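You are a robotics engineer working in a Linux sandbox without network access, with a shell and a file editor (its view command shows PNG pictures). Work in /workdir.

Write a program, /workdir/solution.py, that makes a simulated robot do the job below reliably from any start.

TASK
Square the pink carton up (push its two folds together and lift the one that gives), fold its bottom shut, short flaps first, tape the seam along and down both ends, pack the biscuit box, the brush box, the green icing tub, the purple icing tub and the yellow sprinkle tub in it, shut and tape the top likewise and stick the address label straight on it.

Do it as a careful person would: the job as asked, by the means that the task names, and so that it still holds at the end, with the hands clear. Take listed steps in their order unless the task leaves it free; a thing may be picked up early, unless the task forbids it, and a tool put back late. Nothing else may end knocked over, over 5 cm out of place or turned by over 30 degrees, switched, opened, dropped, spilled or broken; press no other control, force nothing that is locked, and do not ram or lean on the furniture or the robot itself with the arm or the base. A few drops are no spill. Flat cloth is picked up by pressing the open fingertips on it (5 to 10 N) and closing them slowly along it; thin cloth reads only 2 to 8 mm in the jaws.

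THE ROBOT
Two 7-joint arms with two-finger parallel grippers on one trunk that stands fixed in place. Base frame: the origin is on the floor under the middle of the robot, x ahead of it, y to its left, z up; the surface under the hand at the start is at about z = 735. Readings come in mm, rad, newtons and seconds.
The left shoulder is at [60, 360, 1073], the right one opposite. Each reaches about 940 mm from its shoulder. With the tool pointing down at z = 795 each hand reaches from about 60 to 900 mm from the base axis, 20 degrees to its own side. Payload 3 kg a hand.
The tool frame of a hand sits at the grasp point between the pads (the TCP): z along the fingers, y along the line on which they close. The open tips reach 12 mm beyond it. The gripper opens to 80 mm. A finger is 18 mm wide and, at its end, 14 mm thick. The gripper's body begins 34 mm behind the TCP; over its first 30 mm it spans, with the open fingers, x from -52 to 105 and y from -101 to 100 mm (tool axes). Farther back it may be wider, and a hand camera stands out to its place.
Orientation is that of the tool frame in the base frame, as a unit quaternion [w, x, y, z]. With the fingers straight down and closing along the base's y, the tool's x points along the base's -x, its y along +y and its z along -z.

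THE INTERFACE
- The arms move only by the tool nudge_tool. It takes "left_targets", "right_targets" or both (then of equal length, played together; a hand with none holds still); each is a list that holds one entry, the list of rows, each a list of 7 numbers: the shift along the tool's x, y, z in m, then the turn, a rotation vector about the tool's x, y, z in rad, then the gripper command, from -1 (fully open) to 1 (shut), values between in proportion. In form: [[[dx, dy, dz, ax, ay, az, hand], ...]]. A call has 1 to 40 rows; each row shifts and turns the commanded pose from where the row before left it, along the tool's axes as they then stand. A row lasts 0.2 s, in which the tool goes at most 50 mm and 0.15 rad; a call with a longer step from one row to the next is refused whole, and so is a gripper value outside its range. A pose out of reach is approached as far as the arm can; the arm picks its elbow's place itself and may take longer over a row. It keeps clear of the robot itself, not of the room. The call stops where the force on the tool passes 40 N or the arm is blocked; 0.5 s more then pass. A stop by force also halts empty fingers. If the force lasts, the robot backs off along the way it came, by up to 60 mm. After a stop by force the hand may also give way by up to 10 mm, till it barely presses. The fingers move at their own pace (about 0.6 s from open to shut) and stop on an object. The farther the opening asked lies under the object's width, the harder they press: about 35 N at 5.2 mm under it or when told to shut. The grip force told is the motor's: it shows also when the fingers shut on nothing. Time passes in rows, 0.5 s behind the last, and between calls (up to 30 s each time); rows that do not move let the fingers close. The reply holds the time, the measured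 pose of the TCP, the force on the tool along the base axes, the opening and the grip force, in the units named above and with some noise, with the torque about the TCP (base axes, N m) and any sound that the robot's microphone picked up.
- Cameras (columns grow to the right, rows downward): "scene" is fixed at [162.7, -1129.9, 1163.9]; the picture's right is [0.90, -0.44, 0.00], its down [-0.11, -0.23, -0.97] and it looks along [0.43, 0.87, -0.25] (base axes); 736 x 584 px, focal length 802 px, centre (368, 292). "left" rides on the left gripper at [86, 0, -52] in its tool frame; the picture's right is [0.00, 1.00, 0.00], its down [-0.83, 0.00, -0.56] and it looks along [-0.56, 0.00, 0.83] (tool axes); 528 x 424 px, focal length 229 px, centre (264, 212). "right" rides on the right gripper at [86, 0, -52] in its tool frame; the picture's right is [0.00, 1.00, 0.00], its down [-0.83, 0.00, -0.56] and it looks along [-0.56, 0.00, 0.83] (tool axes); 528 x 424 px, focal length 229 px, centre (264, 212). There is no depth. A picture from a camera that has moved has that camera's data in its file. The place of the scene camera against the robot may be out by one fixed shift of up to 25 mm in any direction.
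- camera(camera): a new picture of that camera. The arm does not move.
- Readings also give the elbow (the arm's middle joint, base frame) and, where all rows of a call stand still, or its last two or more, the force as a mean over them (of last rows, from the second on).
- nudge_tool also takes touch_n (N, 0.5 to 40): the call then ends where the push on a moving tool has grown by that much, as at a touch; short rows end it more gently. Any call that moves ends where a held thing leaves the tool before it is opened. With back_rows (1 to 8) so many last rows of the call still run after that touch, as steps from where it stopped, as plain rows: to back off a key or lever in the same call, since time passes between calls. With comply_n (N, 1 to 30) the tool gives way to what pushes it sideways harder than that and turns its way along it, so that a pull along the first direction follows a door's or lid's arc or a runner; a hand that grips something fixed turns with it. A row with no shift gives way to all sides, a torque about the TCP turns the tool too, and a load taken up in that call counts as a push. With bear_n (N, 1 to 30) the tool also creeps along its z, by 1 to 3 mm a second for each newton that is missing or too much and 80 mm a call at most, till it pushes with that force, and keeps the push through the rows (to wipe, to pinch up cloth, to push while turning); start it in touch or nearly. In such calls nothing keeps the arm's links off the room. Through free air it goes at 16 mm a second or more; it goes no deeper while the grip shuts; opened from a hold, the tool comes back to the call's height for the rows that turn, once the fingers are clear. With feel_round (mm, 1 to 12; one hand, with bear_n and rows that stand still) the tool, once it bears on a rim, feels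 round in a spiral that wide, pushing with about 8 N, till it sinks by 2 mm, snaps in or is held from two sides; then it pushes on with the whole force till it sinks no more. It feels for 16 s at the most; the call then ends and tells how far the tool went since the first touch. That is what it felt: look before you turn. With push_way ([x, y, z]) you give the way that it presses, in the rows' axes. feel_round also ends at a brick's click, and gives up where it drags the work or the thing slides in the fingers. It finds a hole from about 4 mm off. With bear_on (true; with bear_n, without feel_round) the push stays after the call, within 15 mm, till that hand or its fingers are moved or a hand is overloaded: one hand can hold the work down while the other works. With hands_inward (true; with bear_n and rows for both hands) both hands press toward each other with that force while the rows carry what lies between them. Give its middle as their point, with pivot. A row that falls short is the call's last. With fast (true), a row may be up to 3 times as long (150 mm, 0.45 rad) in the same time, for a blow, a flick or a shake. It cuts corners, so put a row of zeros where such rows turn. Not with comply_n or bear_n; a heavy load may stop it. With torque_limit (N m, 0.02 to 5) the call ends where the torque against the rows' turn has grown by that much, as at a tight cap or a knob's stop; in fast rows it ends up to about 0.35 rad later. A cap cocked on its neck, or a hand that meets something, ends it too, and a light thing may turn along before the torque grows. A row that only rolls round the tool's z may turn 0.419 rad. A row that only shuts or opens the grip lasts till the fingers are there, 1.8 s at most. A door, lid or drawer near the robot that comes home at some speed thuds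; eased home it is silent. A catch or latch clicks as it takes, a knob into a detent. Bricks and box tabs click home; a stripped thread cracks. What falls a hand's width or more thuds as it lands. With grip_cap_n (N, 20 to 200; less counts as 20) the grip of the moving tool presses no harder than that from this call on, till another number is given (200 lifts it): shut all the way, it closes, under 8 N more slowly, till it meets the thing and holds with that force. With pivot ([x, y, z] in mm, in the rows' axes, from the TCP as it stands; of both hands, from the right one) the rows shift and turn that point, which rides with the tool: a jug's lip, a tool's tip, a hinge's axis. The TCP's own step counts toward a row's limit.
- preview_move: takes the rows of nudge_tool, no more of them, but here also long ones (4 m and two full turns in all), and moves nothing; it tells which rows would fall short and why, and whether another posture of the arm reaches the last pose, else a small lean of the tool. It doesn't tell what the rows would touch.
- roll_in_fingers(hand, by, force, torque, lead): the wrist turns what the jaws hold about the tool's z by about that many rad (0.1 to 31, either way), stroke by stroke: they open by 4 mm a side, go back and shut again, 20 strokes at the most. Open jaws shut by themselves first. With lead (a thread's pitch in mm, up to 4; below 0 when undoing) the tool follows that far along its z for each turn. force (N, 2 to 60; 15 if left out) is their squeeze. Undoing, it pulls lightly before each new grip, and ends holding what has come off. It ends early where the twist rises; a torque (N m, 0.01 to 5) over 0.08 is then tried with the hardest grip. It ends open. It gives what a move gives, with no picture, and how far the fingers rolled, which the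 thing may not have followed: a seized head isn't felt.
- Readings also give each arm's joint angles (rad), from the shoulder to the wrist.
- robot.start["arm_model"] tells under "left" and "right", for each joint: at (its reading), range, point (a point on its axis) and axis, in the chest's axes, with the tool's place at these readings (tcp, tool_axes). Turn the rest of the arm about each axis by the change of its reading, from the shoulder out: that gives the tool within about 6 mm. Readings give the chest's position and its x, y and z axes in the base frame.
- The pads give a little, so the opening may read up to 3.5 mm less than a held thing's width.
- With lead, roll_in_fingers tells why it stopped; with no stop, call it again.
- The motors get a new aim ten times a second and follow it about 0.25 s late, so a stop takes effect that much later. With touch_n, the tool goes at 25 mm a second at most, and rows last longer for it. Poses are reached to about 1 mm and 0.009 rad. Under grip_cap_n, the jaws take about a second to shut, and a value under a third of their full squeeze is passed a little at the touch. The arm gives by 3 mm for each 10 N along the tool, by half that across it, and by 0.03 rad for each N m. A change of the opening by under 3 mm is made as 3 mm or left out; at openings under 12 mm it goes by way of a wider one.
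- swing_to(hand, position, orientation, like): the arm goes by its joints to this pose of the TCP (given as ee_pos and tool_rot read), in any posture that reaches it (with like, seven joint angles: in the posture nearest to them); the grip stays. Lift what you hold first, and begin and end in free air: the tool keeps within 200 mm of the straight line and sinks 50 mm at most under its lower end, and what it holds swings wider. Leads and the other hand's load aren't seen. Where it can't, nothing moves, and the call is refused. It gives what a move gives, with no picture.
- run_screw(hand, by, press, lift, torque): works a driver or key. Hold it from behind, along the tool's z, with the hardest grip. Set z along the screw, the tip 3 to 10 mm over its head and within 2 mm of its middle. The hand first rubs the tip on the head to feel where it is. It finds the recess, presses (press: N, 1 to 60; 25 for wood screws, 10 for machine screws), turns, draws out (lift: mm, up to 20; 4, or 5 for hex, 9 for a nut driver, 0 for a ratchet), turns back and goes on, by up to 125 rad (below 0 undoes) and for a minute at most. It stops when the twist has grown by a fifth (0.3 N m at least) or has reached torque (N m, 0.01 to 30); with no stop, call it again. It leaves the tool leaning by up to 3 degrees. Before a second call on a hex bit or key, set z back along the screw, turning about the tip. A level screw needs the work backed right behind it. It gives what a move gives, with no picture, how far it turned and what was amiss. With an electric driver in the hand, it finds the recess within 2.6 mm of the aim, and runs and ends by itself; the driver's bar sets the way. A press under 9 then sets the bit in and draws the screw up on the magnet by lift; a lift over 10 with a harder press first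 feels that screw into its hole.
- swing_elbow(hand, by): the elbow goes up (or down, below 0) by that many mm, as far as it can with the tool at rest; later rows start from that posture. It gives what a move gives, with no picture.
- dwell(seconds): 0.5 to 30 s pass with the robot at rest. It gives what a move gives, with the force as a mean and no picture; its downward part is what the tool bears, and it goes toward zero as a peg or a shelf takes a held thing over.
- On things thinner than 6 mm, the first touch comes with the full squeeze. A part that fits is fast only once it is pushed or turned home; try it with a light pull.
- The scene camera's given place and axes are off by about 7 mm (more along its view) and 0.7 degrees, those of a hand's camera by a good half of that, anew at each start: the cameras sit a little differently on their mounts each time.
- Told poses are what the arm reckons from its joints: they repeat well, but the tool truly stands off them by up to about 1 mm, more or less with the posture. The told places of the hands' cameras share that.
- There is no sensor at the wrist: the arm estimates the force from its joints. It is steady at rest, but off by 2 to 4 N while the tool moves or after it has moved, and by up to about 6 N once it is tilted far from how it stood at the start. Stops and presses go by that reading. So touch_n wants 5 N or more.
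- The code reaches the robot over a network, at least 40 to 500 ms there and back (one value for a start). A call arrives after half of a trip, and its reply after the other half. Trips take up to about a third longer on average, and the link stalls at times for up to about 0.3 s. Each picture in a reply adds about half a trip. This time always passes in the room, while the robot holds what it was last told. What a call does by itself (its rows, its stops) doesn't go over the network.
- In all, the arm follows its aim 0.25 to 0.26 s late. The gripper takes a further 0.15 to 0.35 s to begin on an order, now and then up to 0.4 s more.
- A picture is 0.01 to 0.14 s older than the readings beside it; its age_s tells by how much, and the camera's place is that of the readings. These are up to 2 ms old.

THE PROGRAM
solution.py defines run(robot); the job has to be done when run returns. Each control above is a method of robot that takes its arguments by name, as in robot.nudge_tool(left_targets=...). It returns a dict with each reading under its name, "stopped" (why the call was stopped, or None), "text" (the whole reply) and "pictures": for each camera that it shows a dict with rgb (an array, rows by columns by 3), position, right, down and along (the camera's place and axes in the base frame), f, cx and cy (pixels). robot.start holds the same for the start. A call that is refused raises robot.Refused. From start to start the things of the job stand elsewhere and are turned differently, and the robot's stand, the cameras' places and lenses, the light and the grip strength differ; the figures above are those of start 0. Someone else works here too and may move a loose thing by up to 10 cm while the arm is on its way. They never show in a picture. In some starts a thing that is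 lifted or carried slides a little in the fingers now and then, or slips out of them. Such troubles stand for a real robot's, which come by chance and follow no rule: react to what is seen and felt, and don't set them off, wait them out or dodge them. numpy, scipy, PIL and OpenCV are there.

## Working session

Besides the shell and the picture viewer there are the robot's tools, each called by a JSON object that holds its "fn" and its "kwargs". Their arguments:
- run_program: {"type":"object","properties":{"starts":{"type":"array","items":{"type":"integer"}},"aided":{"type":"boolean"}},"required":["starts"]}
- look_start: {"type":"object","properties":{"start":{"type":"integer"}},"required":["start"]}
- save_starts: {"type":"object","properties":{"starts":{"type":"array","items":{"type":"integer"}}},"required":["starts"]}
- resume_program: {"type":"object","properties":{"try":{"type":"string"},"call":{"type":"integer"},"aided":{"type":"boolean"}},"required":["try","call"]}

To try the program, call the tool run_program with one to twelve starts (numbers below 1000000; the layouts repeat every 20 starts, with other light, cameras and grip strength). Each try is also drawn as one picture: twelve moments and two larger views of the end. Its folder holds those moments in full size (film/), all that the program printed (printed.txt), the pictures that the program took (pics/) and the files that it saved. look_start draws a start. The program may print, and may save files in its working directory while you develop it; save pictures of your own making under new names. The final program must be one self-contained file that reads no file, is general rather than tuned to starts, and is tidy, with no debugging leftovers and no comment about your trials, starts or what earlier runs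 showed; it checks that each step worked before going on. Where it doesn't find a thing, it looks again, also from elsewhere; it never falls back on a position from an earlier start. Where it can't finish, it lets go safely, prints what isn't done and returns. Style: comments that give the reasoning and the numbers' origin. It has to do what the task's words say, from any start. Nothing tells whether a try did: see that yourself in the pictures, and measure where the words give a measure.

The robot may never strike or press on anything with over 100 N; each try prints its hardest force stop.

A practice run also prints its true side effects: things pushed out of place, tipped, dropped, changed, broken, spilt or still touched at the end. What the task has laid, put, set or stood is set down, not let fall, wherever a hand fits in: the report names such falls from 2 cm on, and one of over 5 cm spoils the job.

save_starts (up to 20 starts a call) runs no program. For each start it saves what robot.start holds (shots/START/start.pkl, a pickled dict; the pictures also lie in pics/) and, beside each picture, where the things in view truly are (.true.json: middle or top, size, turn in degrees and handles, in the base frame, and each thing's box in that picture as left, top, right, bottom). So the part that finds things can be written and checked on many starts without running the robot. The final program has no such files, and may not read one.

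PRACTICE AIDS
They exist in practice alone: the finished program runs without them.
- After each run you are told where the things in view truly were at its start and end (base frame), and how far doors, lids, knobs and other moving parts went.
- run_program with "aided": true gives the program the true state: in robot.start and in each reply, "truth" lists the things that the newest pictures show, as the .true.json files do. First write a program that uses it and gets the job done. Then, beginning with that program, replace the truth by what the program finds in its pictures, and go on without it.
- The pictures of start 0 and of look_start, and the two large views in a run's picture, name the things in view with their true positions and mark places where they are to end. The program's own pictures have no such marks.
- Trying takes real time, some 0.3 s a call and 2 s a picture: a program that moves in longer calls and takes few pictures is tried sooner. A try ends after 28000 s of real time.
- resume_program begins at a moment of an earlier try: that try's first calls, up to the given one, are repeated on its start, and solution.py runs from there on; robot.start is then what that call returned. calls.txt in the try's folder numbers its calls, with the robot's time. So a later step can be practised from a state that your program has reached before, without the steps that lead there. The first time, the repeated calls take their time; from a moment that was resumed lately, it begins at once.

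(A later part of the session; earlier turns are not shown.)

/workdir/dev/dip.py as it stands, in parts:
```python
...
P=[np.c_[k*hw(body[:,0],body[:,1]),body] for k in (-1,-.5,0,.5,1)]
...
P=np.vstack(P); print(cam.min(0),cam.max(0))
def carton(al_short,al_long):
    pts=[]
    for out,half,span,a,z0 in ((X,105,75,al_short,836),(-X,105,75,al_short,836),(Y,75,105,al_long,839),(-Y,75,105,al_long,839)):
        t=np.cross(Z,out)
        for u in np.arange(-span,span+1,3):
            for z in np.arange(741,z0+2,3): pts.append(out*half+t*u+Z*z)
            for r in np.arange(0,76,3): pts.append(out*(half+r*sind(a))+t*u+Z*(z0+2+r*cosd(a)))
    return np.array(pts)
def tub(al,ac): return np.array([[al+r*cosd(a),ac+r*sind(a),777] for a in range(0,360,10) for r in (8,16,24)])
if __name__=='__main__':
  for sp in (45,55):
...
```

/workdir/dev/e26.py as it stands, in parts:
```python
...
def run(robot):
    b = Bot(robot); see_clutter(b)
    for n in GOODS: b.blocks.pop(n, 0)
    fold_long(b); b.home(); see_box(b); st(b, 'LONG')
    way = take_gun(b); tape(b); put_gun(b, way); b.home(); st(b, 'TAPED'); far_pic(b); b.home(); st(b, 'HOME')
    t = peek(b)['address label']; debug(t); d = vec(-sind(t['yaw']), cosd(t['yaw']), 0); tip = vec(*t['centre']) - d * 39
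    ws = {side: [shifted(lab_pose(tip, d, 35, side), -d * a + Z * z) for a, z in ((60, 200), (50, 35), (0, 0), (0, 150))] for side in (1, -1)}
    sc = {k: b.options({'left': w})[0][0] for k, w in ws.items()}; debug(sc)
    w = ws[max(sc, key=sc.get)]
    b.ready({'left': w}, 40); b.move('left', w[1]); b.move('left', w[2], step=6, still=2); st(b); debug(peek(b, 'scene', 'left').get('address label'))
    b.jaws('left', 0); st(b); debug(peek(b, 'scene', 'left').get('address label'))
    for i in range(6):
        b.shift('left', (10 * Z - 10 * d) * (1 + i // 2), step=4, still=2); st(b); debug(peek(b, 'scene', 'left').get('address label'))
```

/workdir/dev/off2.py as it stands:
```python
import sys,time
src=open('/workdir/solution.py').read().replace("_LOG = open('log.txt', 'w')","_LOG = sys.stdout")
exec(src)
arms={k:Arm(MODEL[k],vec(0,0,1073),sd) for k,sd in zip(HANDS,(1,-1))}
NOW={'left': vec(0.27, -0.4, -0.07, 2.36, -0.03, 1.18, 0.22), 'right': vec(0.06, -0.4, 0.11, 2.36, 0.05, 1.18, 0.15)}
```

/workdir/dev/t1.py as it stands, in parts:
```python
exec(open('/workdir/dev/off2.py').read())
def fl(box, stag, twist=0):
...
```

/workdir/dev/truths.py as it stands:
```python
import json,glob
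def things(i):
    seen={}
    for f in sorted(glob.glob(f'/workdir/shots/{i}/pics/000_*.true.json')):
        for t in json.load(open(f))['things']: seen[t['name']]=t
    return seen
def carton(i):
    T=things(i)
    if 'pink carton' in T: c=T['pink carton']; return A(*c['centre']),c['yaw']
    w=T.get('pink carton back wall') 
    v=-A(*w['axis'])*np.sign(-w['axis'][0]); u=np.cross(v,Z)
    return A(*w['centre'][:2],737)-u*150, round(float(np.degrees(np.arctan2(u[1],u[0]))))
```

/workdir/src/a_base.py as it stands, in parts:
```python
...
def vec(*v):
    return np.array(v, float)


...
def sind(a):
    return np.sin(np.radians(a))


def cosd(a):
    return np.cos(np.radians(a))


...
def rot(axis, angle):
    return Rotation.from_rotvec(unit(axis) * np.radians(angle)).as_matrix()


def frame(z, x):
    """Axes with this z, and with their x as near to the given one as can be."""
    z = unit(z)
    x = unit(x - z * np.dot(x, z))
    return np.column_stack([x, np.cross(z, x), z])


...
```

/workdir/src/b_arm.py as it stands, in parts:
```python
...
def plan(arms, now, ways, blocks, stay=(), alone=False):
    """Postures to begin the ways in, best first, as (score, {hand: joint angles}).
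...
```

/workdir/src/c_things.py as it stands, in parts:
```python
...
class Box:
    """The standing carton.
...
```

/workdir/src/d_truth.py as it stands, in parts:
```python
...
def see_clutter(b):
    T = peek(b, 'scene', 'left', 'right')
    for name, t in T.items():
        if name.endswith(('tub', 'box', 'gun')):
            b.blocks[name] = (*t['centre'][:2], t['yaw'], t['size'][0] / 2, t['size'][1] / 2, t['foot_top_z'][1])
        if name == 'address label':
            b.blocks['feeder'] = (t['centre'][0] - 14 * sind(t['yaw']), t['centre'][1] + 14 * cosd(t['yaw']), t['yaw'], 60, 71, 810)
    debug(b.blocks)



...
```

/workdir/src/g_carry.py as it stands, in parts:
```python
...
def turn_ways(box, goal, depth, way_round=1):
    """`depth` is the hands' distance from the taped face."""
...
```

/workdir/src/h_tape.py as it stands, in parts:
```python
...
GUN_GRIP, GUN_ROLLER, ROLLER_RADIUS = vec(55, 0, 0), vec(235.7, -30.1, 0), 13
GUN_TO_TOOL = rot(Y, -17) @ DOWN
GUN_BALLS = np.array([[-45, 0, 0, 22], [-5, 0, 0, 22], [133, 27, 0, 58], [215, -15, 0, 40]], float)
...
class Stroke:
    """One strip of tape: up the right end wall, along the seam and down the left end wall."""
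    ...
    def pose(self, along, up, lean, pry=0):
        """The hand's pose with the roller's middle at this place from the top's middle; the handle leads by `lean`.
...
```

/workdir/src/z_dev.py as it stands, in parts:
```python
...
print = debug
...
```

View /workdir/v/m.png

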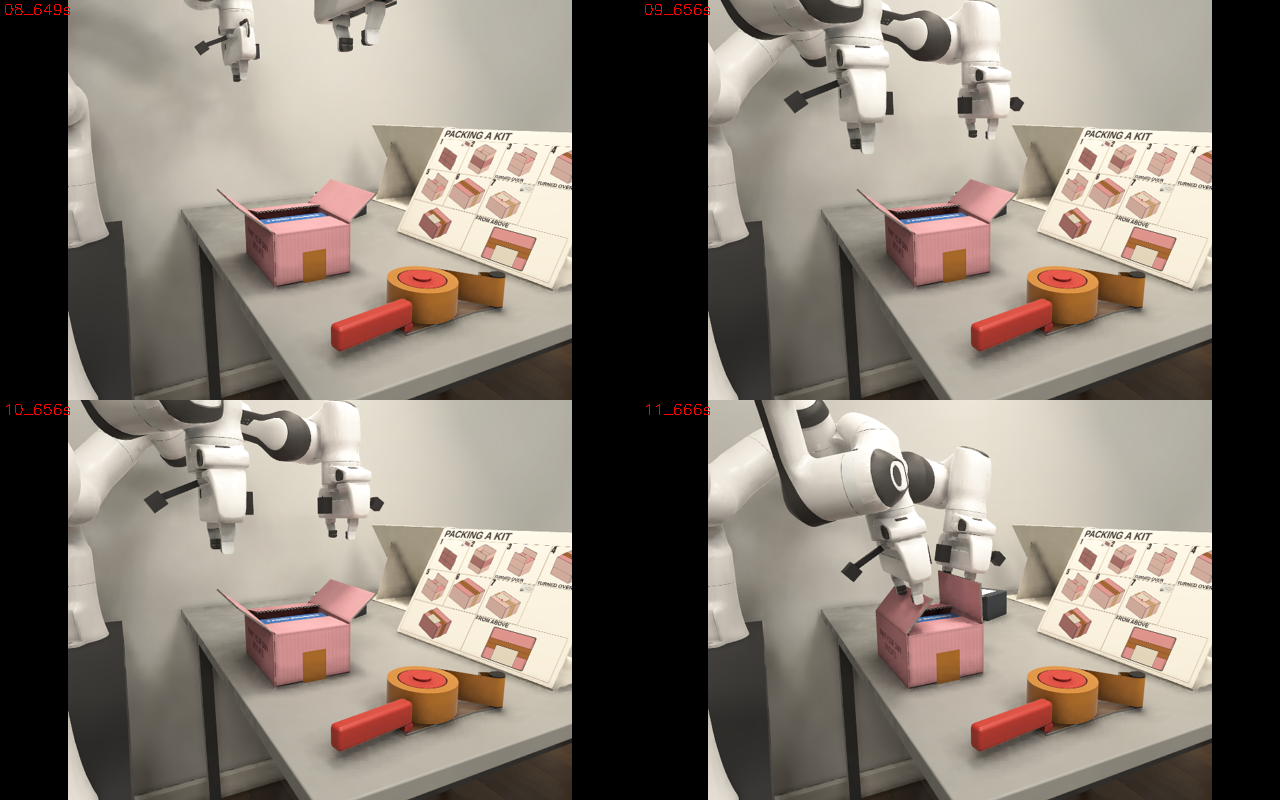

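```bash
cd /workdir; grep -ln "dwell" dev/e*.py; grep -n "dwell" dev/e1[0-9].py dev/flap0.py | cut -c1-220; cat > dev/dip2.py <<'E'
__name__='x'
exec(open('/workdir/dev/dip.py').read())
C=carton(56,50)
tree=cKDTree(C)
for ac in (0,26,32,38):
    for al in (12,16,20):
        res=[]
        for th in (4,7,10,13,16):
            for lam in (5,10,15,20,25,30):
                R=rot(Y,-th)@frame(-Z*cosd(lam)+Y*sind(lam),Y)
                for z in (793,796,799):
                    Q=P@R.T+vec(al,ac,z); d=tree.query(Q)[0]; k=d.argmin(); res.append((round(float(d.min()),1),th,lam,z,P[k].round().tolist()))
        res.sort(reverse=True)
        print(ac,al,[[r for r in res if r[3]==z][0] for z in (793,796,799)])
E
python3 dev/dip2.py
```

```text
dev/e16.py
dev/e7.py
dev/e16.py:8:        b.dwell(1); print(tag, roller_now(b), b.force('right'), b.last['right_torque'], b.last['right_grip_width'], b.force('left'))
dev/flap0.py:40:    b.dwell(8)
dev/flap0.py:59:    b.dwell(8)
[ 74.1 -17.  -79.2] [110.3  17.  -43. ]
0 12 [(2.9, 13, 15, 793, [13.0, -101.0, -69.0]), (3.6, 13, 15, 796, [-26.0, -101.0, -77.0]), (4.3, 13, 15, 799, [-13.0, -101.0, -69.0])]
0 16 [(2.9, 16, 15, 793, [26.0, -101.0, -73.0]), (4.8, 13, 15, 796, [-20.0, 101.0, -34.0]), (7.2, 13, 15, 799, [-20.0, 101.0, -34.0])]
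0 20 [(4.5, 16, 15, 793, [96.0, -17.0, -43.0]), (6.9, 16, 15, 796, [96.0, -17.0, -43.0]), (7.8, 16, 15, 799, [-52.0, -19.0, -66.0])]
26 12 [(1.4, 10, 25, 793, [-10.0, 101.0, -38.0]), (2.3, 13, 25, 796, [-20.0, 101.0, -34.0]), (4.2, 13, 25, 799, [-13.0, -101.0, -77.0])]
26 16 [(2.8, 16, 25, 793, [-20.0, 101.0, -34.0]), (3.9, 16, 25, 796, [0.0, -101.0, -81.0]), (4.6, 16, 30, 799, [-26.0, -101.0, -96.0])]
26 20 [(1.5, 16, 25, 793, [-20.0, 101.0, -34.0]), (2.8, 16, 25, 796, [-20.0, 101.0, -34.0]), (5.4, 16, 25, 799, [-20.0, 101.0, -34.0])]
32 12 [(1.4, 10, 25, 793, [-10.0, 101.0, -38.0]), (2.3, 13, 25, 796, [-20.0, 101.0, -34.0]), (4.2, 13, 25, 799, [-13.0, -101.0, -77.0])]
32 16 [(2.5, 16, 25, 793, [96.0, -17.0, -43.0]), (3.9, 16, 25, 796, [0.0, -101.0, -81.0]), (4.6, 16, 30, 799, [-26.0, -101.0, -96.0])]
32 20 [(1.5, 16, 25, 793, [-20.0, 101.0, -34.0]), (2.8, 16, 25, 796, [-20.0, 101.0, -34.0]), (5.4, 16, 25, 799, [-20.0, 101.0, -34.0])]
38 12 [(1.3, 13, 30, 793, [-21.0, 101.0, -38.0]), (2.2, 13, 25, 796, [96.0, -17.0, -43.0]), (4.2, 13, 25, 799, [96.0, -17.0, -43.0])]
38 16 [(1.1, 13, 5, 793, [85.0, 17.0, -73.0]), (2.6, 16, 30, 796, [-20.0, 101.0, -34.0]), (4.6, 16, 30, 799, [-26.0, -101.0, -96.0])]
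38 20 [(1.3, 16, 5, 793, [85.0, 17.0, -73.0]), (1.2, 10, 25, 796, [0.0, 101.0, -34.0]), (2.7, 16, 30, 799, [-20.0, 101.0, -34.0])]
```

```bash
cd /workdir; cat > dev/dip2.py <<'E'
__name__='x'
exec(open('/workdir/dev/dip.py').read())
C=carton(70,70)
tree=cKDTree(C)
for ac in (0,36):
    for al in (14,17,20):
        res=[]
        for th in (10,12,14,16,18):
            for lam in (5,8,12,15,20,25,30):
                R=rot(Y,-th)@frame(-Z*cosd(lam)+Y*sind(lam),Y)
                for z in (793,796,799):
                    Q=P@R.T+vec(al,ac,z); d=tree.query(Q)[0]; k=d.argmin(); res.append((round(float(d.min()),1),th,lam,z,P[k].round().tolist()))
        res.sort(reverse=True)
        print(ac,al,[[r for r in res if r[3]==z][0] for z in (793,796,799)])
E
python3 dev/dip2.py
```

```text
[ 74.1 -17.  -79.2] [110.3  17.  -43. ]
0 14 [(3.7, 14, 15, 793, [25.0, -101.0, -69.0]), (6.5, 12, 12, 796, [-20.0, 101.0, -34.0]), (7.3, 12, 15, 799, [-13.0, -101.0, -69.0])]
0 17 [(5.0, 14, 15, 793, [-20.0, 101.0, -34.0]), (7.2, 14, 15, 796, [13.0, -101.0, -69.0]), (8.3, 12, 12, 799, [-20.0, 101.0, -34.0])]
0 20 [(6.2, 16, 15, 793, [-52.0, -19.0, -73.0]), (7.1, 14, 12, 796, [96.0, -17.0, -43.0]), (10.0, 14, 12, 799, [96.0, -17.0, -43.0])]
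36 14 [(3.4, 14, 20, 793, [-20.0, 101.0, -34.0]), (4.3, 14, 20, 796, [13.0, -101.0, -69.0]), (5.5, 12, 20, 799, [-20.0, 101.0, -34.0])]
36 17 [(3.9, 16, 20, 793, [26.0, -101.0, -73.0]), (5.1, 14, 20, 796, [-20.0, 101.0, -34.0]), (7.9, 14, 20, 799, [-20.0, 101.0, -34.0])]
36 20 [(4.6, 16, 20, 793, [96.0, -17.0, -43.0]), (7.2, 16, 20, 796, [96.0, -17.0, -43.0]), (8.4, 16, 20, 799, [0.0, -101.0, -77.0])]
```

```bash
cd /workdir; cat > dev/lay.py <<'E'
exec(open('/workdir/dev/off2.py').read())
A=vec
exec(open('/workdir/dev/truths.py').read())
def layout(i):
    T=things(i); o,yaw=carton(i); mid=o+75*vec(cosd(yaw),sind(yaw),0); B={}
    for name, t in T.items():
        if name.endswith(('tub', 'box', 'gun')):
            B[name] = (*t['centre'][:2], t['yaw'], t['size'][0] / 2, t['size'][1] / 2, t['foot_top_z'][1])
        if name == 'address label':
            B['feeder'] = (t['centre'][0] - 26 * sind(t['yaw']), t['centre'][1] + 26 * cosd(t['yaw']), t['yaw'], 60, 60, 810)
    return mid,yaw,B,T
if __name__=='__main__':
    im=np.full((4*400,5*380,3),255,np.uint8)
    for i in range(20):
        mid,yaw,B,T=layout(i); ox,oy=(i%5)*380,(i//5)*400
        P=lambda p:(int(ox+190-p[1]*0.36),int(oy+400-(p[0]-100)*0.4))
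        def R(x,y,yaw,l,w,col):
            a=vec(cosd(yaw),sind(yaw)); c=vec(-a[1],a[0])
            cv2.polylines(im,[np.array([P(vec(x,y)+a*l*i+c*w*j) for i,j in((1,1),(1,-1),(-1,-1),(-1,1))])],True,col,2)
        for x in range(200,1000,100): cv2.line(im,P((x,500)),P((x,-500)),(225,225,225)); cv2.putText(im,str(x),P((x,520)),0,0.35,(0,0,0))
        for y in range(-400,500,200): cv2.line(im,P((200,y)),P((900,y)),(225,225,225))
        R(mid[0],mid[1],yaw,180,125,(200,150,255))
        for n,b in B.items(): R(*b[:5],{'g':(0,180,0),'p':(180,0,130),'y':(0,200,230),'r':(0,0,255),'f':(0,0,0),'b':(255,0,0) if 'brush' in n else (100,160,190)}[n[0]])
        cv2.putText(im,str(i),(ox+30,oy+60),0,0.8,(0,0,0),2)
        print(i,mid[:2],yaw,len(B),[n for n in T if 'leaf' in n or 'feeder' in n])
    cv2.imwrite('v/m.png',im)
E
python3 dev/lay.py
```

```text
0 [ 562.8 -127.3] -108.0 7 []
1 [447.1 -19.4] -83.0 7 ['label feeder']
2 [515.  40.] -90.0 7 ['label feeder']
3 [550.8 -24.8] -108 7 []
4 [507.6 -27. ] -88.0 7 []
5 [578.1 -61.9] -93.0 7 ['label feeder']
6 [393.5 -39.7] -95.0 6 ['carton leaflet', 'label feeder']
7 [ 499.3 -111.1] -99.0 7 ['label feeder']
8 [514.9 -20.4] -64.0 7 ['carton leaflet']
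9 [477.7 -82.6] -101.0 6 ['carton leaflet', 'label feeder']
10 [512.9 -67.1] -77.0 6 []
11 [633.6 -54.3] -98.0 7 []
12 [561.   -3.9] -80.0 6 []
13 [505.3 -91.1] -106.0 6 ['label feeder']
14 [415. -60.] -90.0 7 ['carton leaflet', 'label feeder']
15 [489.4 -43.9] -71.0 6 ['label feeder']
16 [490.    2.1] -100.0 6 []
17 [632.3 -32.1] -99.0 7 ['label feeder']
18 [ 504.4 -101. ] -92.0 7 ['label feeder']
19 [501.7 -19.1] -81.0 6 ['label feeder']
```

View /workdir/v/m.png

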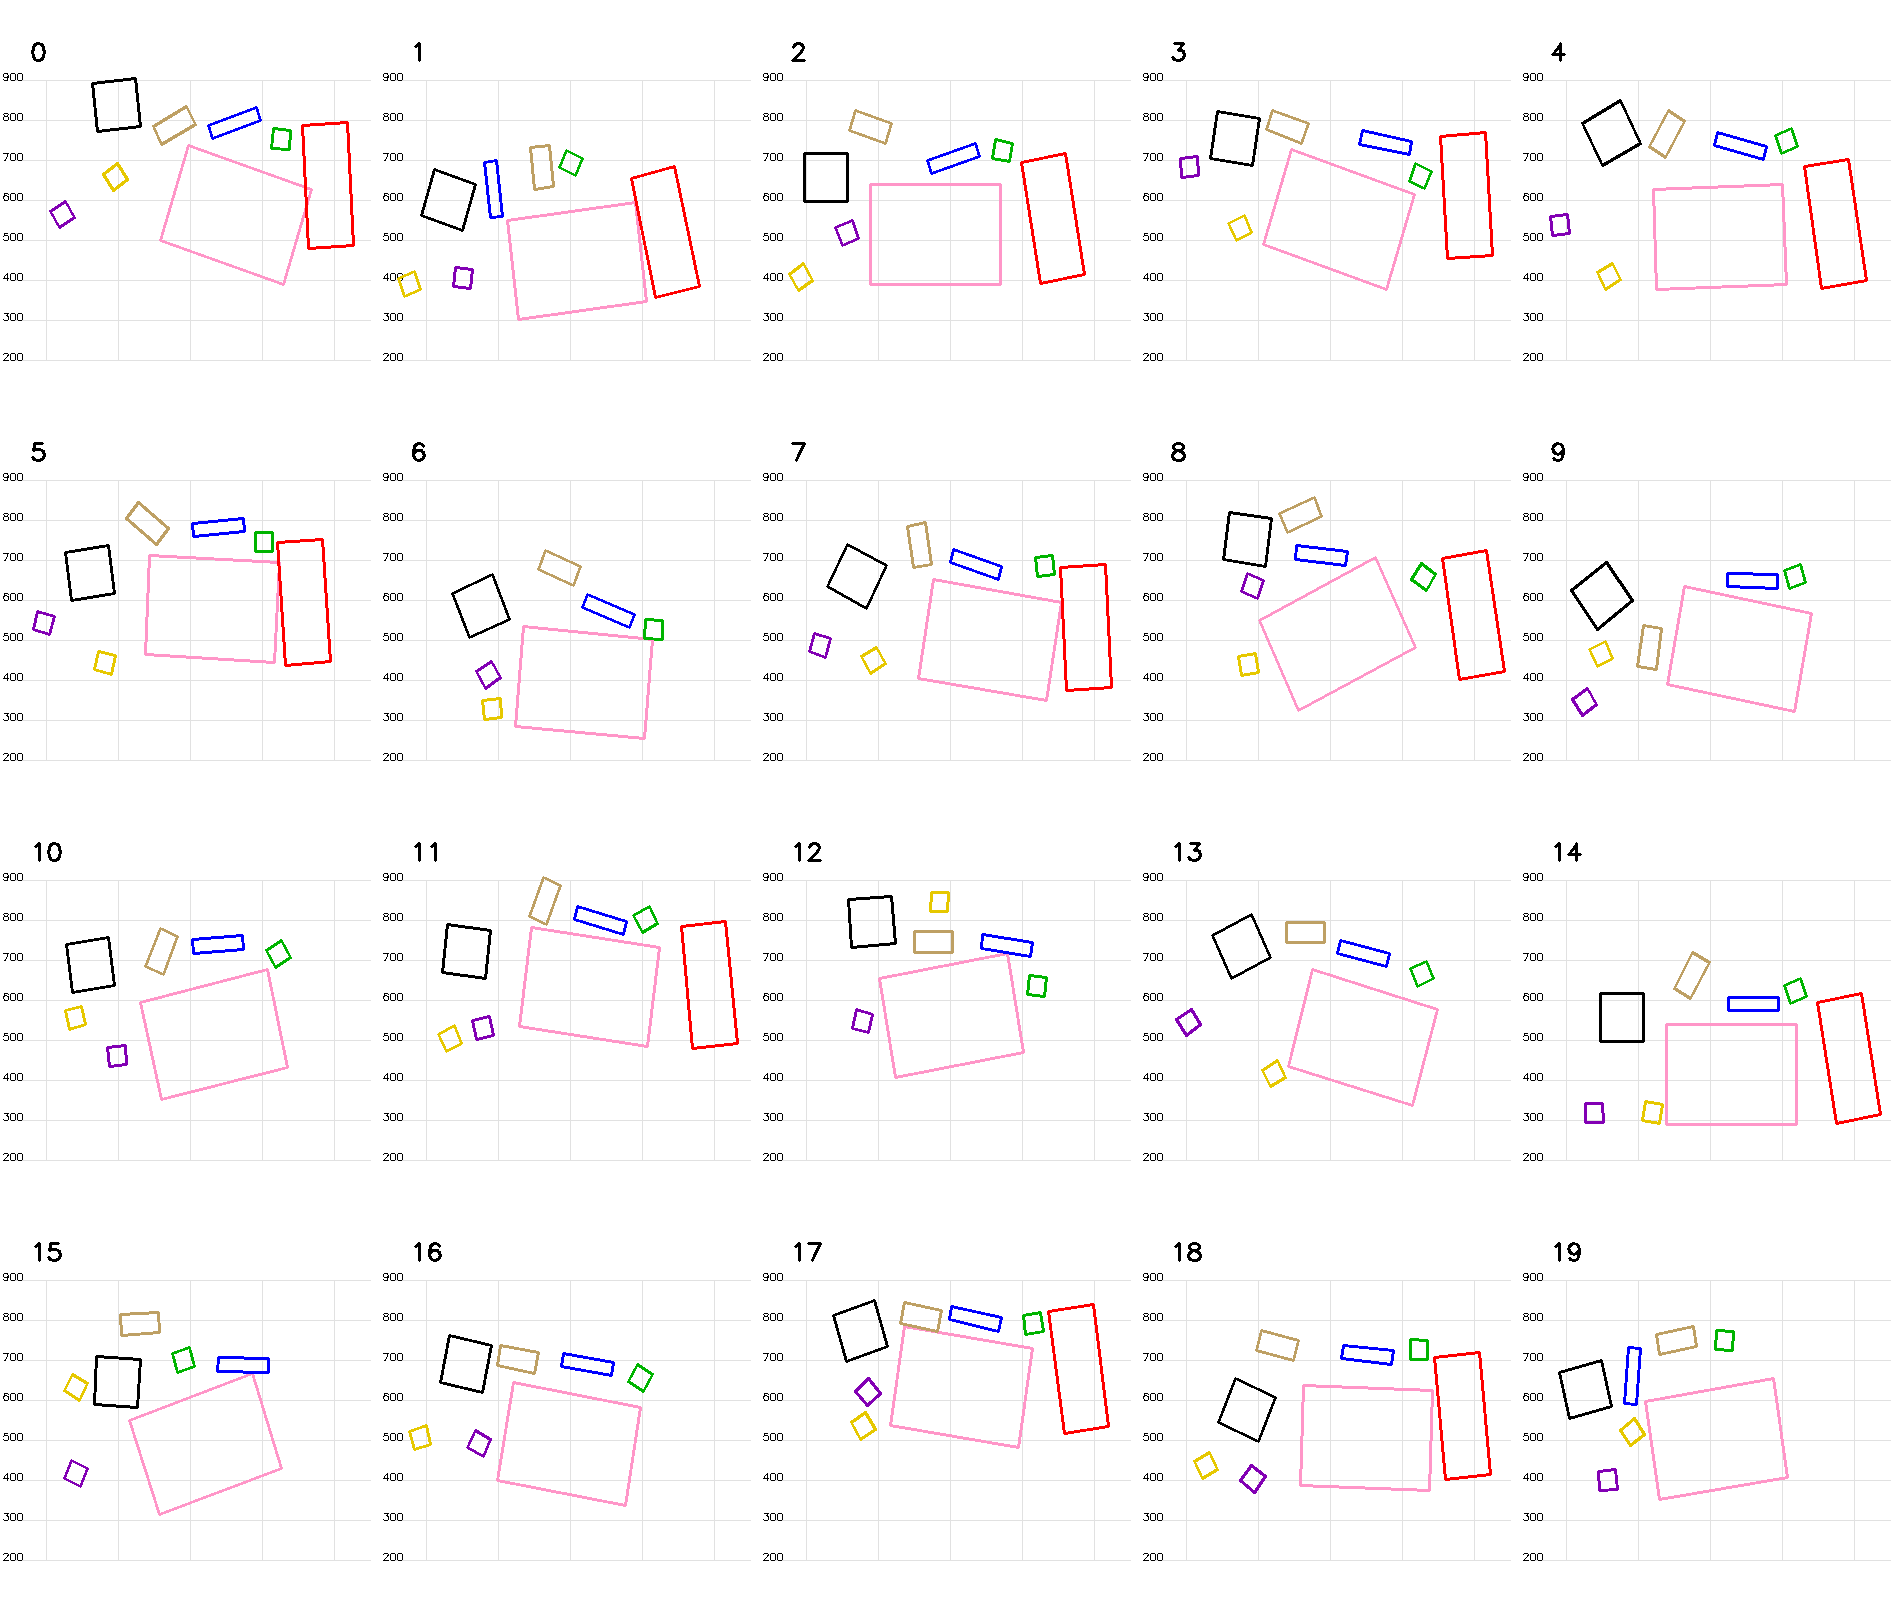

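```bash
cd /workdir; cat > dev/t2.py <<'E'
__name__='x'
exec(open('/workdir/dev/lay.py').read())
class FB:
    pass
def capture(fn):
    got=[]
    global run_ways
    def rw(b,ways_for,jaws): got.append(ways_for); raise StopIteration
    old=run_ways; run_ways=rw
    try: fn(None)
    except StopIteration: pass
    run_ways=old
    return got[0]
W={n:capture(globals()[n]) for n in ('splay_long','splay_short','fold_short','fold_long')}
def sc(w,**k):
    o=plan(arms,NOW,w,[],**k); return o[0][0] if o else -9
def tape_sc(box,FAR):
    k=Stroke(None,box); s,f=box.s,box.f
    arms['right'].load = np.c_[(GUN_BALLS[:, :3] - GUN_GRIP) @ GUN_TO_TOOL, GUN_BALLS[:, 3]]
    pl=[k.pose(*p) for p in ((-170, 130, 0), (-150, -50, 4), (-118, -50, 4, 6), (-118, -10, 4, 10), (-118, 20, 4), (-95, 20, 10), (10, 13, 10), (100, 13, 10), (98, 22, FAR), (125, 0, FAR), (115, -50, FAR), (117, -48, 36), (160, -48, 45), (160, 45, 35))]
    r=sc({'right':pl},alone=True); arms['right'].load=np.zeros((0,4)); return r
print('x y | splayL splayS foldS foldL (bottom) | same (top) | turn | tape bottom 82 | tape top 82 76 70')
for x in (320,350,380,410,440,480,530,590):
  for y in (-110,-50,10):
    r=[]
    for up in (False,True):
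        box=Box(x,y,90,up); r+=[sc(W[n](box)) for n in W]
    r.append(sc(turn_ways(Box(max(x,440),y,90,False),Box(x,y,90,True),75,-1)))
    r+=[tape_sc(Box(x,y,90,False),82)]+[tape_sc(Box(x,y,90,True),F) for F in (82,76,70)]
    print(x,y,' '.join('%5.2f'%max(v,-9) for v in r))
E
python3 dev/t2.py
```

```text
x y | splayL splayS foldS foldL (bottom) | same (top) | turn | tape bottom 82 | tape top 82 76 70
320 -110 -1.14 -0.30  0.03 -0.18 -9.00  0.00  0.00 -9.00  0.08 -8.47 -9.00 -8.08 -7.12
320 -50 -0.25  0.01  0.10 -0.41 -1.07  0.02 -0.04 -0.41  0.02 -9.00 -9.00 -9.00 -9.00
320 10 -0.50  0.04  0.13 -0.71 -0.50  0.04 -1.48 -0.71  0.00 -2.26 -9.00 -9.00 -9.00
350 -110 -0.44  0.05  0.11  0.00 -9.00  0.04  0.09 -9.00  0.16 -8.13 -8.87 -7.81 -6.81
350 -50  0.01  0.10  0.17 -0.17 -0.19  0.09  0.07 -0.17  0.10 -7.92 -1.96 -1.96 -1.96
350 10 -0.21  0.13  0.21 -0.42 -0.21  0.13  0.06 -0.42  0.10 -0.80 -4.34 -4.34 -4.34
380 -110  0.00  0.13  0.22  0.00 -9.00  0.16  0.17  0.00  0.24 -2.43 -3.60 -3.60 -3.60
380 -50  0.08  0.18  0.22  0.08  0.06  0.20  0.17  0.08  0.19 -1.00 -1.85 -1.85 -1.85
380 10  0.03  0.21  0.26 -0.20 -0.03  0.21  0.14 -0.13  0.19 -0.26 -0.26 -0.26 -0.26
410 -110  0.00  0.25  0.30  0.02  0.00  0.26  0.26  0.00  0.32 -0.73 -1.24 -1.24 -1.24
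410 -50  0.13  0.28  0.29  0.12  0.13  0.29  0.26  0.18  0.29  0.01  0.01  0.01  0.01
410 10  0.09  0.29  0.34  0.17  0.08  0.28  0.22  0.14  0.28 -0.08 -0.06  0.01  0.04
440 -110  0.04  0.30  0.32  0.08  0.01  0.28  0.34  0.03  0.41  0.04  0.04  0.04  0.04
440 -50  0.18  0.32  0.31  0.21  0.21  0.32  0.30  0.20  0.37  0.12  0.10  0.10  0.10
440 10  0.23  0.36  0.41  0.09  0.22  0.34  0.30  0.21  0.37  0.06  0.00  0.13  0.19
480 -110  0.13  0.40  0.30  0.17  0.11  0.40  0.35  0.12  0.53  0.17  0.13  0.13  0.13
480 -50  0.23  0.44  0.30  0.28  0.21  0.44  0.30  0.21  0.50  0.24  0.20  0.20  0.20
480 10  0.32  0.47  0.31  0.18  0.27  0.46  0.33  0.25  0.49  0.20  0.03  0.15  0.25
530 -110  0.22  0.56  0.33  0.28  0.23  0.56  0.35  0.24  0.68  0.21  0.09  0.09  0.09
530 -50  0.33  0.59  0.32  0.33  0.30  0.59  0.33  0.29  0.66  0.37  0.25  0.29  0.29
530 10  0.34  0.63  0.31  0.12  0.34  0.60  0.32  0.23  0.65  0.16 -0.07  0.08  0.19
590 -110 -0.43  0.67  0.32 -9.00 -0.29  0.69  0.30 -0.26  0.61  0.14  0.04  0.04  0.04
590 -50  0.28  0.64  0.31  0.17  0.21  0.57  0.32  0.16  0.62  0.33  0.15  0.23  0.23
590 10  0.29  0.67  0.33  0.13  0.27  0.60  0.36  0.19  0.64 -0.10 -0.43 -0.16  0.04
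```

```bash
cd /workdir; grep -l "standup_ways" dev/*.py; for r in 018 019 020; do echo == $r; head -30 runs/${r}_start4/printed.txt | cut -c1-250; head -30 runs/${r}_start4/log.txt 2>/dev/null| cut -c1-250; done; sed -n 1,60p dev/model0.py | head -80
```

```text
dev/e11.py
dev/stand0.py
== 018
100 t=122.6 L[ 440.9   96.5 1059.6] F[-0.9  0.1 -0.8] w0.0 g19 | R[ 469.5 -101.8 1060.5] F[ 1.7 -1.9  0.2] w0.0 g18
85 t=124.3 L[ 443.9   81.5 1059.7] F[-0.8  0.8 -2.1] w0.0 g18 | R[ 467.5  -86.5 1060.6] F[ 1.7 -0.2  0.7] w0.0 g18
75 t=125.7 L[ 444.4   72.1 1060. ] F[-0.2  0.8 -1.4] w0.0 g19 | R[ 466.3  -76.9 1060.5] F[ 0.5 -2.   0.7] w0.0 g18
68 t=127.2 L[ 445.8   64.9 1060.1] F[ 0.1  0.3 -1.5] w0.0 g19 | R[ 465.3  -70.1 1060.6] F[ 1.2 -0.5  1.7] w0.0 g18
62 t=128.7 L[ 446.3   59.4 1060.1] F[-0.5  0.2 -1.3] w0.0 g19 | R[ 465.1  -64.1 1060.6] F[ 1.2 -2.5  0.7] w0.0 g18
56 t=130.1 L[ 446.6   53.2 1060. ] F[-0.1  0.8 -1. ] w0.0 g19 | R[ 463.8  -58.3 1060.5] F[ 0.5 -1.2  1.9] w0.0 g18
50 t=131.6 L[ 447.9   47.4 1060.3] F[-0.5 -0.7  0.7] w0.0 g19 | R[ 463.   -52.5 1060.6] F[ 2.4 -1.5  0.2] w0.0 g18
left [0.66, -0.2, -0.02, 2.37, 0.2, 0.84, -0.92] [75.1, 350.1, 1398.9]
right [1.95, -0.56, -1.25, 2.29, -0.43, 0.96, -0.75] [187.0, -466.0, 1354.8]
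== 019
ready left score 0.36 [0.56, -0.02, -0.14, 2.58, 0.11, 0.56, -1.21] -> [-0.36, -0.06, 0.34, 2.62, 1.35, 1.74, -1.01]
ready right score 0.24 [0.54, -0.04, -0.25, 2.6, 0.14, 0.57, -1.43] -> [0.06, 0.74, 0.05, 1.41, 0.81, 2.37, -0.89]
 t=12.1 L[469.4 172.3 748.4] F[-0.1 -0.7 -0.4] w0.0 g19 | R[ 482.7 -226.7  756.4] F[ 3.2 -1.9  0.9] w0.0 g19
 t=14.3 L[469.7 161.5 748.3] F[-3.5 29.   1.5] w0.0 g19 | R[ 482.7 -217.2  756. ] F[ -0.1 -27.2   2.8] w0.0 g19
 t=16.6 L[469.8 161.7 748.3] F[-2.7 29.2  1.4] w0.0 g18 | R[ 482.6 -215.5  772.5] F[  0.8 -27.3   2.9] w0.0 g19
    bbf=0.0 bw=171.7 fbf=0.1 lbf=0.0 ltf=0.0 lw=8.3 rbf=-0.0 rw=8.3 [([505.0, 48.0, 737.0], -88.0, 0)]
 t=20.5 L[469.4 162.8 748.2] F[-0.8 13.9 -1.3] w0.0 g19 | R[ 482.4 -200.9  818.8] F[  1.1 -12.5   5.1] w0.0 g19
    bbf=0.0 bw=152.0 fbf=0.1 lbf=0.0 ltf=0.0 lw=28.0 rbf=-0.0 rw=28.0 [([505.0, 48.0, 737.0], -88.0, 0)]
 t=30.5 L[470.5 117.1 941.8] F[-0.8 -0.2 -0.8] w0.0 g19 | R[ 480.4 -162.1  900.4] F[ 1.1 -3.3  0.6] w0.0 g19
    bbf=0.0 bw=86.3 fbf=0.1 lbf=0.0 ltf=0.0 lw=93.7 rbf=0.1 rtf=-0.0 rw=93.7 [([501.0, 32.0, 852.0], -102.0, 49)]
 t=38.6 L[404.9 123.  949.9] F[-2.   0.8  0. ] w0.0 g19 | R[ 507.  -141.2  949.9] F[ 3.6 -3.7  2.7] w0.0 g18
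    bbf=0.0 bw=86.0 fbf=0.1 lbf=-0.4 ltf=0.0 lw=94.0 rbf=0.2 rtf=1.4 rw=94.0 [([435.0, 28.0, 863.0], -97.0, 53)]
 t=44.0 L[434.9  81.8 897.2] F[-3.1  1.9  0.8] w0.0 g19 | R[477.2 -99.3 896.3] F[ 5.1 -3.1  1.9] w0.0 g19
    bbf=0.0 bw=45.6 fbf=0.1 lbf=-0.4 lw=134.4 rbf=0.2 rtf=1.0 rw=134.4 [([498.0, 9.0, 817.0], -79.0, 51)]
   >> heard: thud
    bbf=0.0 btf=0.1 bw=101.8 lbf=-0.4 ltf=0.0 lw=78.2 rbf=0.2 rw=78.2 [([480.0, 43.0, 737.0], -70.0, 0)]
ready left score 0.35 [-0.87, -0.67, 0.88, 2.33, 0.52, 1.32, -0.25] -> [-0.87, -0.67, 0.88, 2.33, 0.52, 1.32, -0.25]
ready right score 0.68 [-0.35, -0.45, 0.48, 2.35, 0.22, 1.2, 0.0] -> [-0.35, -0.45, 0.48, 2.35, 0.22, 1.2, 0.0]
box [555.6  54.2 787.5] -70.0 0 bbf=0.0 btf=0.1 bw=101.8 lbf=-0.4 ltf=0.0 lw=78.2 rbf=0.2
ready left score 0.35 [-0.26, 0.55, 0.82, 1.75, -0.26, 1.15, -2.16] -> [-0.13, 0.94, 0.62, 1.53, -0.43, 1.0, -2.2]
ready right score 0.59 [0.24, 0.19, 0.51, 2.18, -0.3, 0.61, 0.61] -> [0.48, 0.44, 0.22, 2.35, -0.79, 0.22, 1.08]
   >> stopped in row 8 (right hand): the force on the tool passed its limit at 60 N (the readings are from after the stop); the commanded pose is now the measured one
 t=70.2 L[675.5  97.3 800.9] F[-1.  -0.2 -0.2] w0.0 g19 | R[433.9   9.5 800.8] F[-1.4 -1.3  1. ] w0.0 g0
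ready left score 0.67 [-0.57, -0.52, 0.66, 2.35, 0.33, 1.23, -0.09] -> [-0.57, -0.52, 0.66, 2.35, 0.33, 1.23, -0.09]
ready right score 0.68 [0.1, -0.4, 0.08, 2.36, 0.03, 1.18, 0.16] -> [0.1, -0.4, 0.08, 2.36, 0.03, 1.18, 0.16]
box [452.   81.8 787.5] -75.0 0 bbf=0.0 btf=0.3 bw=142.4 ftf=1.1 lbf=-0.4 ltf=0.0 lw=37.6 rw=37.6
ready left score 0.26 [-0.62, -0.58, 1.02, 2.75, 1.02, 0.85, -1.7] -> [-0.13, 0.43, 0.54, 2.69, 0.03, -0.08, -1.0]
ready right score 0.62 [0.14, 0.09, 0.45, 2.32, 0.33, 0.67, -1.5] -> [0.32, 0.58, 0.37, 2.24, 0.17, 0.26, -1.37]
 t=88.8 L[418.  209.  861.9] F[-0.2 -0.3  1.4] w0.0 g19 | R[486.2 -44.9 863.3] F[1.5 0.  0.2] w0.0 g0
 t=90.3 L[421.4 196.9 862.1] F[-1.5  0.5 -0.2] w0.0 g19 | R[483.4 -33.7 862.5] F[ 1.5 -1.3  1.7] w0.0 g0
== 020
Traceback (most recent call last):
  File "solution.py", line 269, in run
    splay_long(b, C, a, n); home(b)
    ~~~~~~~~~~^^^^^^^^^^^^
  File "solution.py", line 247, in splay_long
    ready(b, h, ways[h])
    ~~~~~^^^^^^^^^^^^^^^
  File "solution.py", line 180, in ready
    b.swing(h, *P[0], like=q[i]); b.cmd[h] = P[0] if False else b.cmd[h]
    ~~~~~~~^^^^^^^^^^^^^^^^^^^^^
  File "solution.py", line 78, in swing
    rep = s.take(s.r.swing_to(hand=h, position=[float(x) for x in p], orientation=quat(R), **kw))
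                 ~~~~~~~~~~~~^^^^^^^^^^^^^^^^^^^^^^^^^^^^^^^^^^^^^^^^^^^^^^^^^^^^^^^^^^^^^^^^^^^
Refused: it found no way there; nothing moved
ready left score 0.42 [0.46, -0.03, -0.03, 2.59, 0.12, 0.55, -1.21] -> [-0.24, -0.07, 0.22, 2.62, 1.34, 1.74, -1.0]
ready right score 0.14 [0.49, -0.05, -0.2, 2.6, 0.14, 0.56, -1.43] -> [0.12, 0.85, 0.04, 1.21, 0.73, 2.51, -0.91]
 t=12.4 L[465.3 171.5 749.4] F[-0.5 -0.1  1. ] w0.0 g18 | R[ 478.8 -227.2  756.8] F[ 0.7 -1.4  0.3] w0.0 g19
 t=14.7 L[465.8 160.9 749.1] F[-2.7 29.4  4.1] w0.0 g19 | R[ 479.5 -218.   756.4] F[ -0.8 -28.    4.1] w0.0 g19
 t=16.9 L[465.8 160.9 749. ] F[-2.2 29.5  3.8] w0.0 g19 | R[ 479.1 -216.3  772.6] F[  3.1 -30.    4. ] w0.0 g18
    bbf=0.0 bw=171.8 fbf=0.0 lbf=0.0 ltf=0.0 lw=8.2 rbf=-0.0 rw=8.2 [([505.0, 47.0, 737.0], -88.0, 0)]
 t=19.9 L[465.1 161.4 748.9] F[-0.7 24.2 -1.6] w0.0 g19 | R[ 479.6 -209.   800.8] F[  1.2 -21.6   5.7] w0.0 g19
    bbf=0.0 bw=160.6 fbf=0.0 lbf=0.0 ltf=0.0 lw=19.4 rbf=-0.0 rw=19.4 [([504.0, 48.0, 737.0], -88.0, 0)]
 t=27.6 L[465.9 157.7 933.8] F[-1.5  3.2 -1.2] w0.0 g18 | R[ 479.2 -210.6  923.3] F[ 2.3 -3.4  1.7] w0.0 g19
    bbf=0.0 bw=139.7 fbf=0.0 lbf=0.0 ltf=0.0 lw=40.3 rbf=-0.0 rtf=-0.0 rw=40.3 [([500.0, 45.0, 890.0], -91.0, 21)]
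 t=35.1 L[456.1 174.4 926.1] F[ 0.1  1.5 -1.2] w0.0 g18 | R[ 458.8 -194.8  925.1] F[ 3.2 -2.2  0.4] w0.0 g19
    bbf=0.0 bw=139.9 fbf=0.0 lbf=0.0 ltf=0.0 lw=40.1 rbf=-0.0 rtf=-0.0 rw=40.1 [([418.0, 59.0, 894.0], -106.0, 98)]
 t=39.8 L[404.7 123.2 925.9] F[-1.2  1.2 -0.1] w0.0 g18 | R[ 508.3 -140.4  925. ] F[ 4.5 -2.9 -0.1] w0.0 g18
    bbf=0.0 bw=87.9 fbf=0.0 lbf=0.0 ltf=0.0 lw=92.1 rbf=-0.0 rtf=-0.0 rw=92.1 [([376.0, 10.0, 887.0], -106.0, 95)]
 t=44.3 L[436.   80.1 899.5] F[-2.5  1.3  0.4] w0.0 g18 | R[477.2 -98.  898.7] F[ 3.2 -2.1  0.7] w0.0 g18
    bbf=0.0 bw=46.3 fbf=0.0 lbf=0.0 ltf=0.0 lw=133.7 rbf=-0.0 rw=133.7 [([378.0, -20.0, 861.0], -126.0, 90)]
    bbf=0.0 bw=89.5 fbf=0.0 lbf=0.0 ltf=0.0 lw=90.5 rbf=-0.0 rtf=-0.0 rw=90.5 [([380.0, 9.0, 861.0], -105.0, 90)]
ready left score 0.36 [-0.86, -0.67, 0.87, 2.33, 0.51, 1.32, -0.25] -> [-0.86, -0.67, 0.87, 2.33, 0.51, 1.32, -0.25]
ready right score 0.68 [-0.14, -0.42, 0.3, 2.36, 0.13, 1.19, 0.08] -> [-0.14, -0.42, 0.3, 2.36, 0.13, 1.19, 0.08]
box [454.1 -10.2 911.5] -105.0 90 bbf=0.0 bw=89.5 fbf=0.0 lbf=0.0 lw=90.5 rbf=-0.0 rtf=-0.0 rw=90.5
ready left score 0.50 [-0.25, 0.48, 1.14, 1.64, -0.31, 1.48, -2.47] -> [-0.04, 0.82, 0.9, 1.54, -0.54, 1.28, -2.45]
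ready right score 0.50 [-0.08, -0.36, 0.9, 2.28, 0.12, 0.99, 1.0] -> [-0.32, -0.05, 1.32, 2.53, -0.27, 0.58, 1.48]
MODEL = {'left': {'at': [0.07435, -0.25045, 0.085, 2.34852, 0.0274, 1.04423, 0.14923], 'range': [[-2.86234, 2.86234], [-1.72788, 1.72788], [-2.86234, 2.86234], [0.10472, 3.03687], [-2.86234, 2.86234], [-0.57596, 3.12414], [-3.64774, 2.07694]], 'point': [[60.0, 360.0, 0.0], [60.0, 360.0, 0.0], [-18.1, 365.8, 306.1], [60.8, 352.9, 326.5], [429.9, 297.2, 204.3], [429.9, 297.2, 204.3], [516.8, 284.4, 97.2]], 'axis': [[0.0, 0.0, -1.0], [0.0743, 0.9972, 0.0], [0.2472, -0.0184, -0.9688], [0.156, 0.9875, 0.021], [-0.8548, 0.1243, 0.5038], [0.1424, 0.9898, -0.0027], [0.0018, 0.0024, 1.0]], 'slides': [False, False, False, False, False, False, False], 'tcp': [516.6, 284.2, -2.8], 'tool_axes': [[-1.0, -0.0063, 0.0019], [-0.0063, 1.0, -0.0024], [-0.0018, -0.0024, -1.0]]}, 'right': {'at': [0.35744, 0.18919, 0.06912, 2.05844, -0.01676, 0.89396, 0.43651], 'range': [[-2.86234, 2.86234], [-1.72788, 1.72788], [-2.86234, 2.86234], [0.10472, 3.03687], [-2.86234, 2.86234], [-0.57596, 3.12414], [-3.64774, 2.07694]], 'point': [[60.0, -360.0, 0.0], [60.0, -360.0, 0.0], [115.7, -339.2, 310.4], [189.4, -305.6, 294.9], [508.3, -158.7, 118.9], [508.3, -158.7, 118.9], [588.1, -121.5, 12.0]], 'axis': [[0.0, 0.0, 1.0], [-0.3499, 0.9368, 0.0], [0.1761, 0.0658, 0.9822], [-0.4125, 0.9109, 0.013], [0.7071, 0.3292, -0.6258], [-0.4221, 0.9066, -0.0001], [0.0006, 0.0002, -1.0]], 'slides': [False, False, False, False, False, False, False], 'tcp': [588.2, -121.5, -88.0], 'tool_axes': [[-1.0, 0.0008, -0.0006], [0.0008, 1.0, 0.0002], [0.0006, 0.0002, -1.0]]}}
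```

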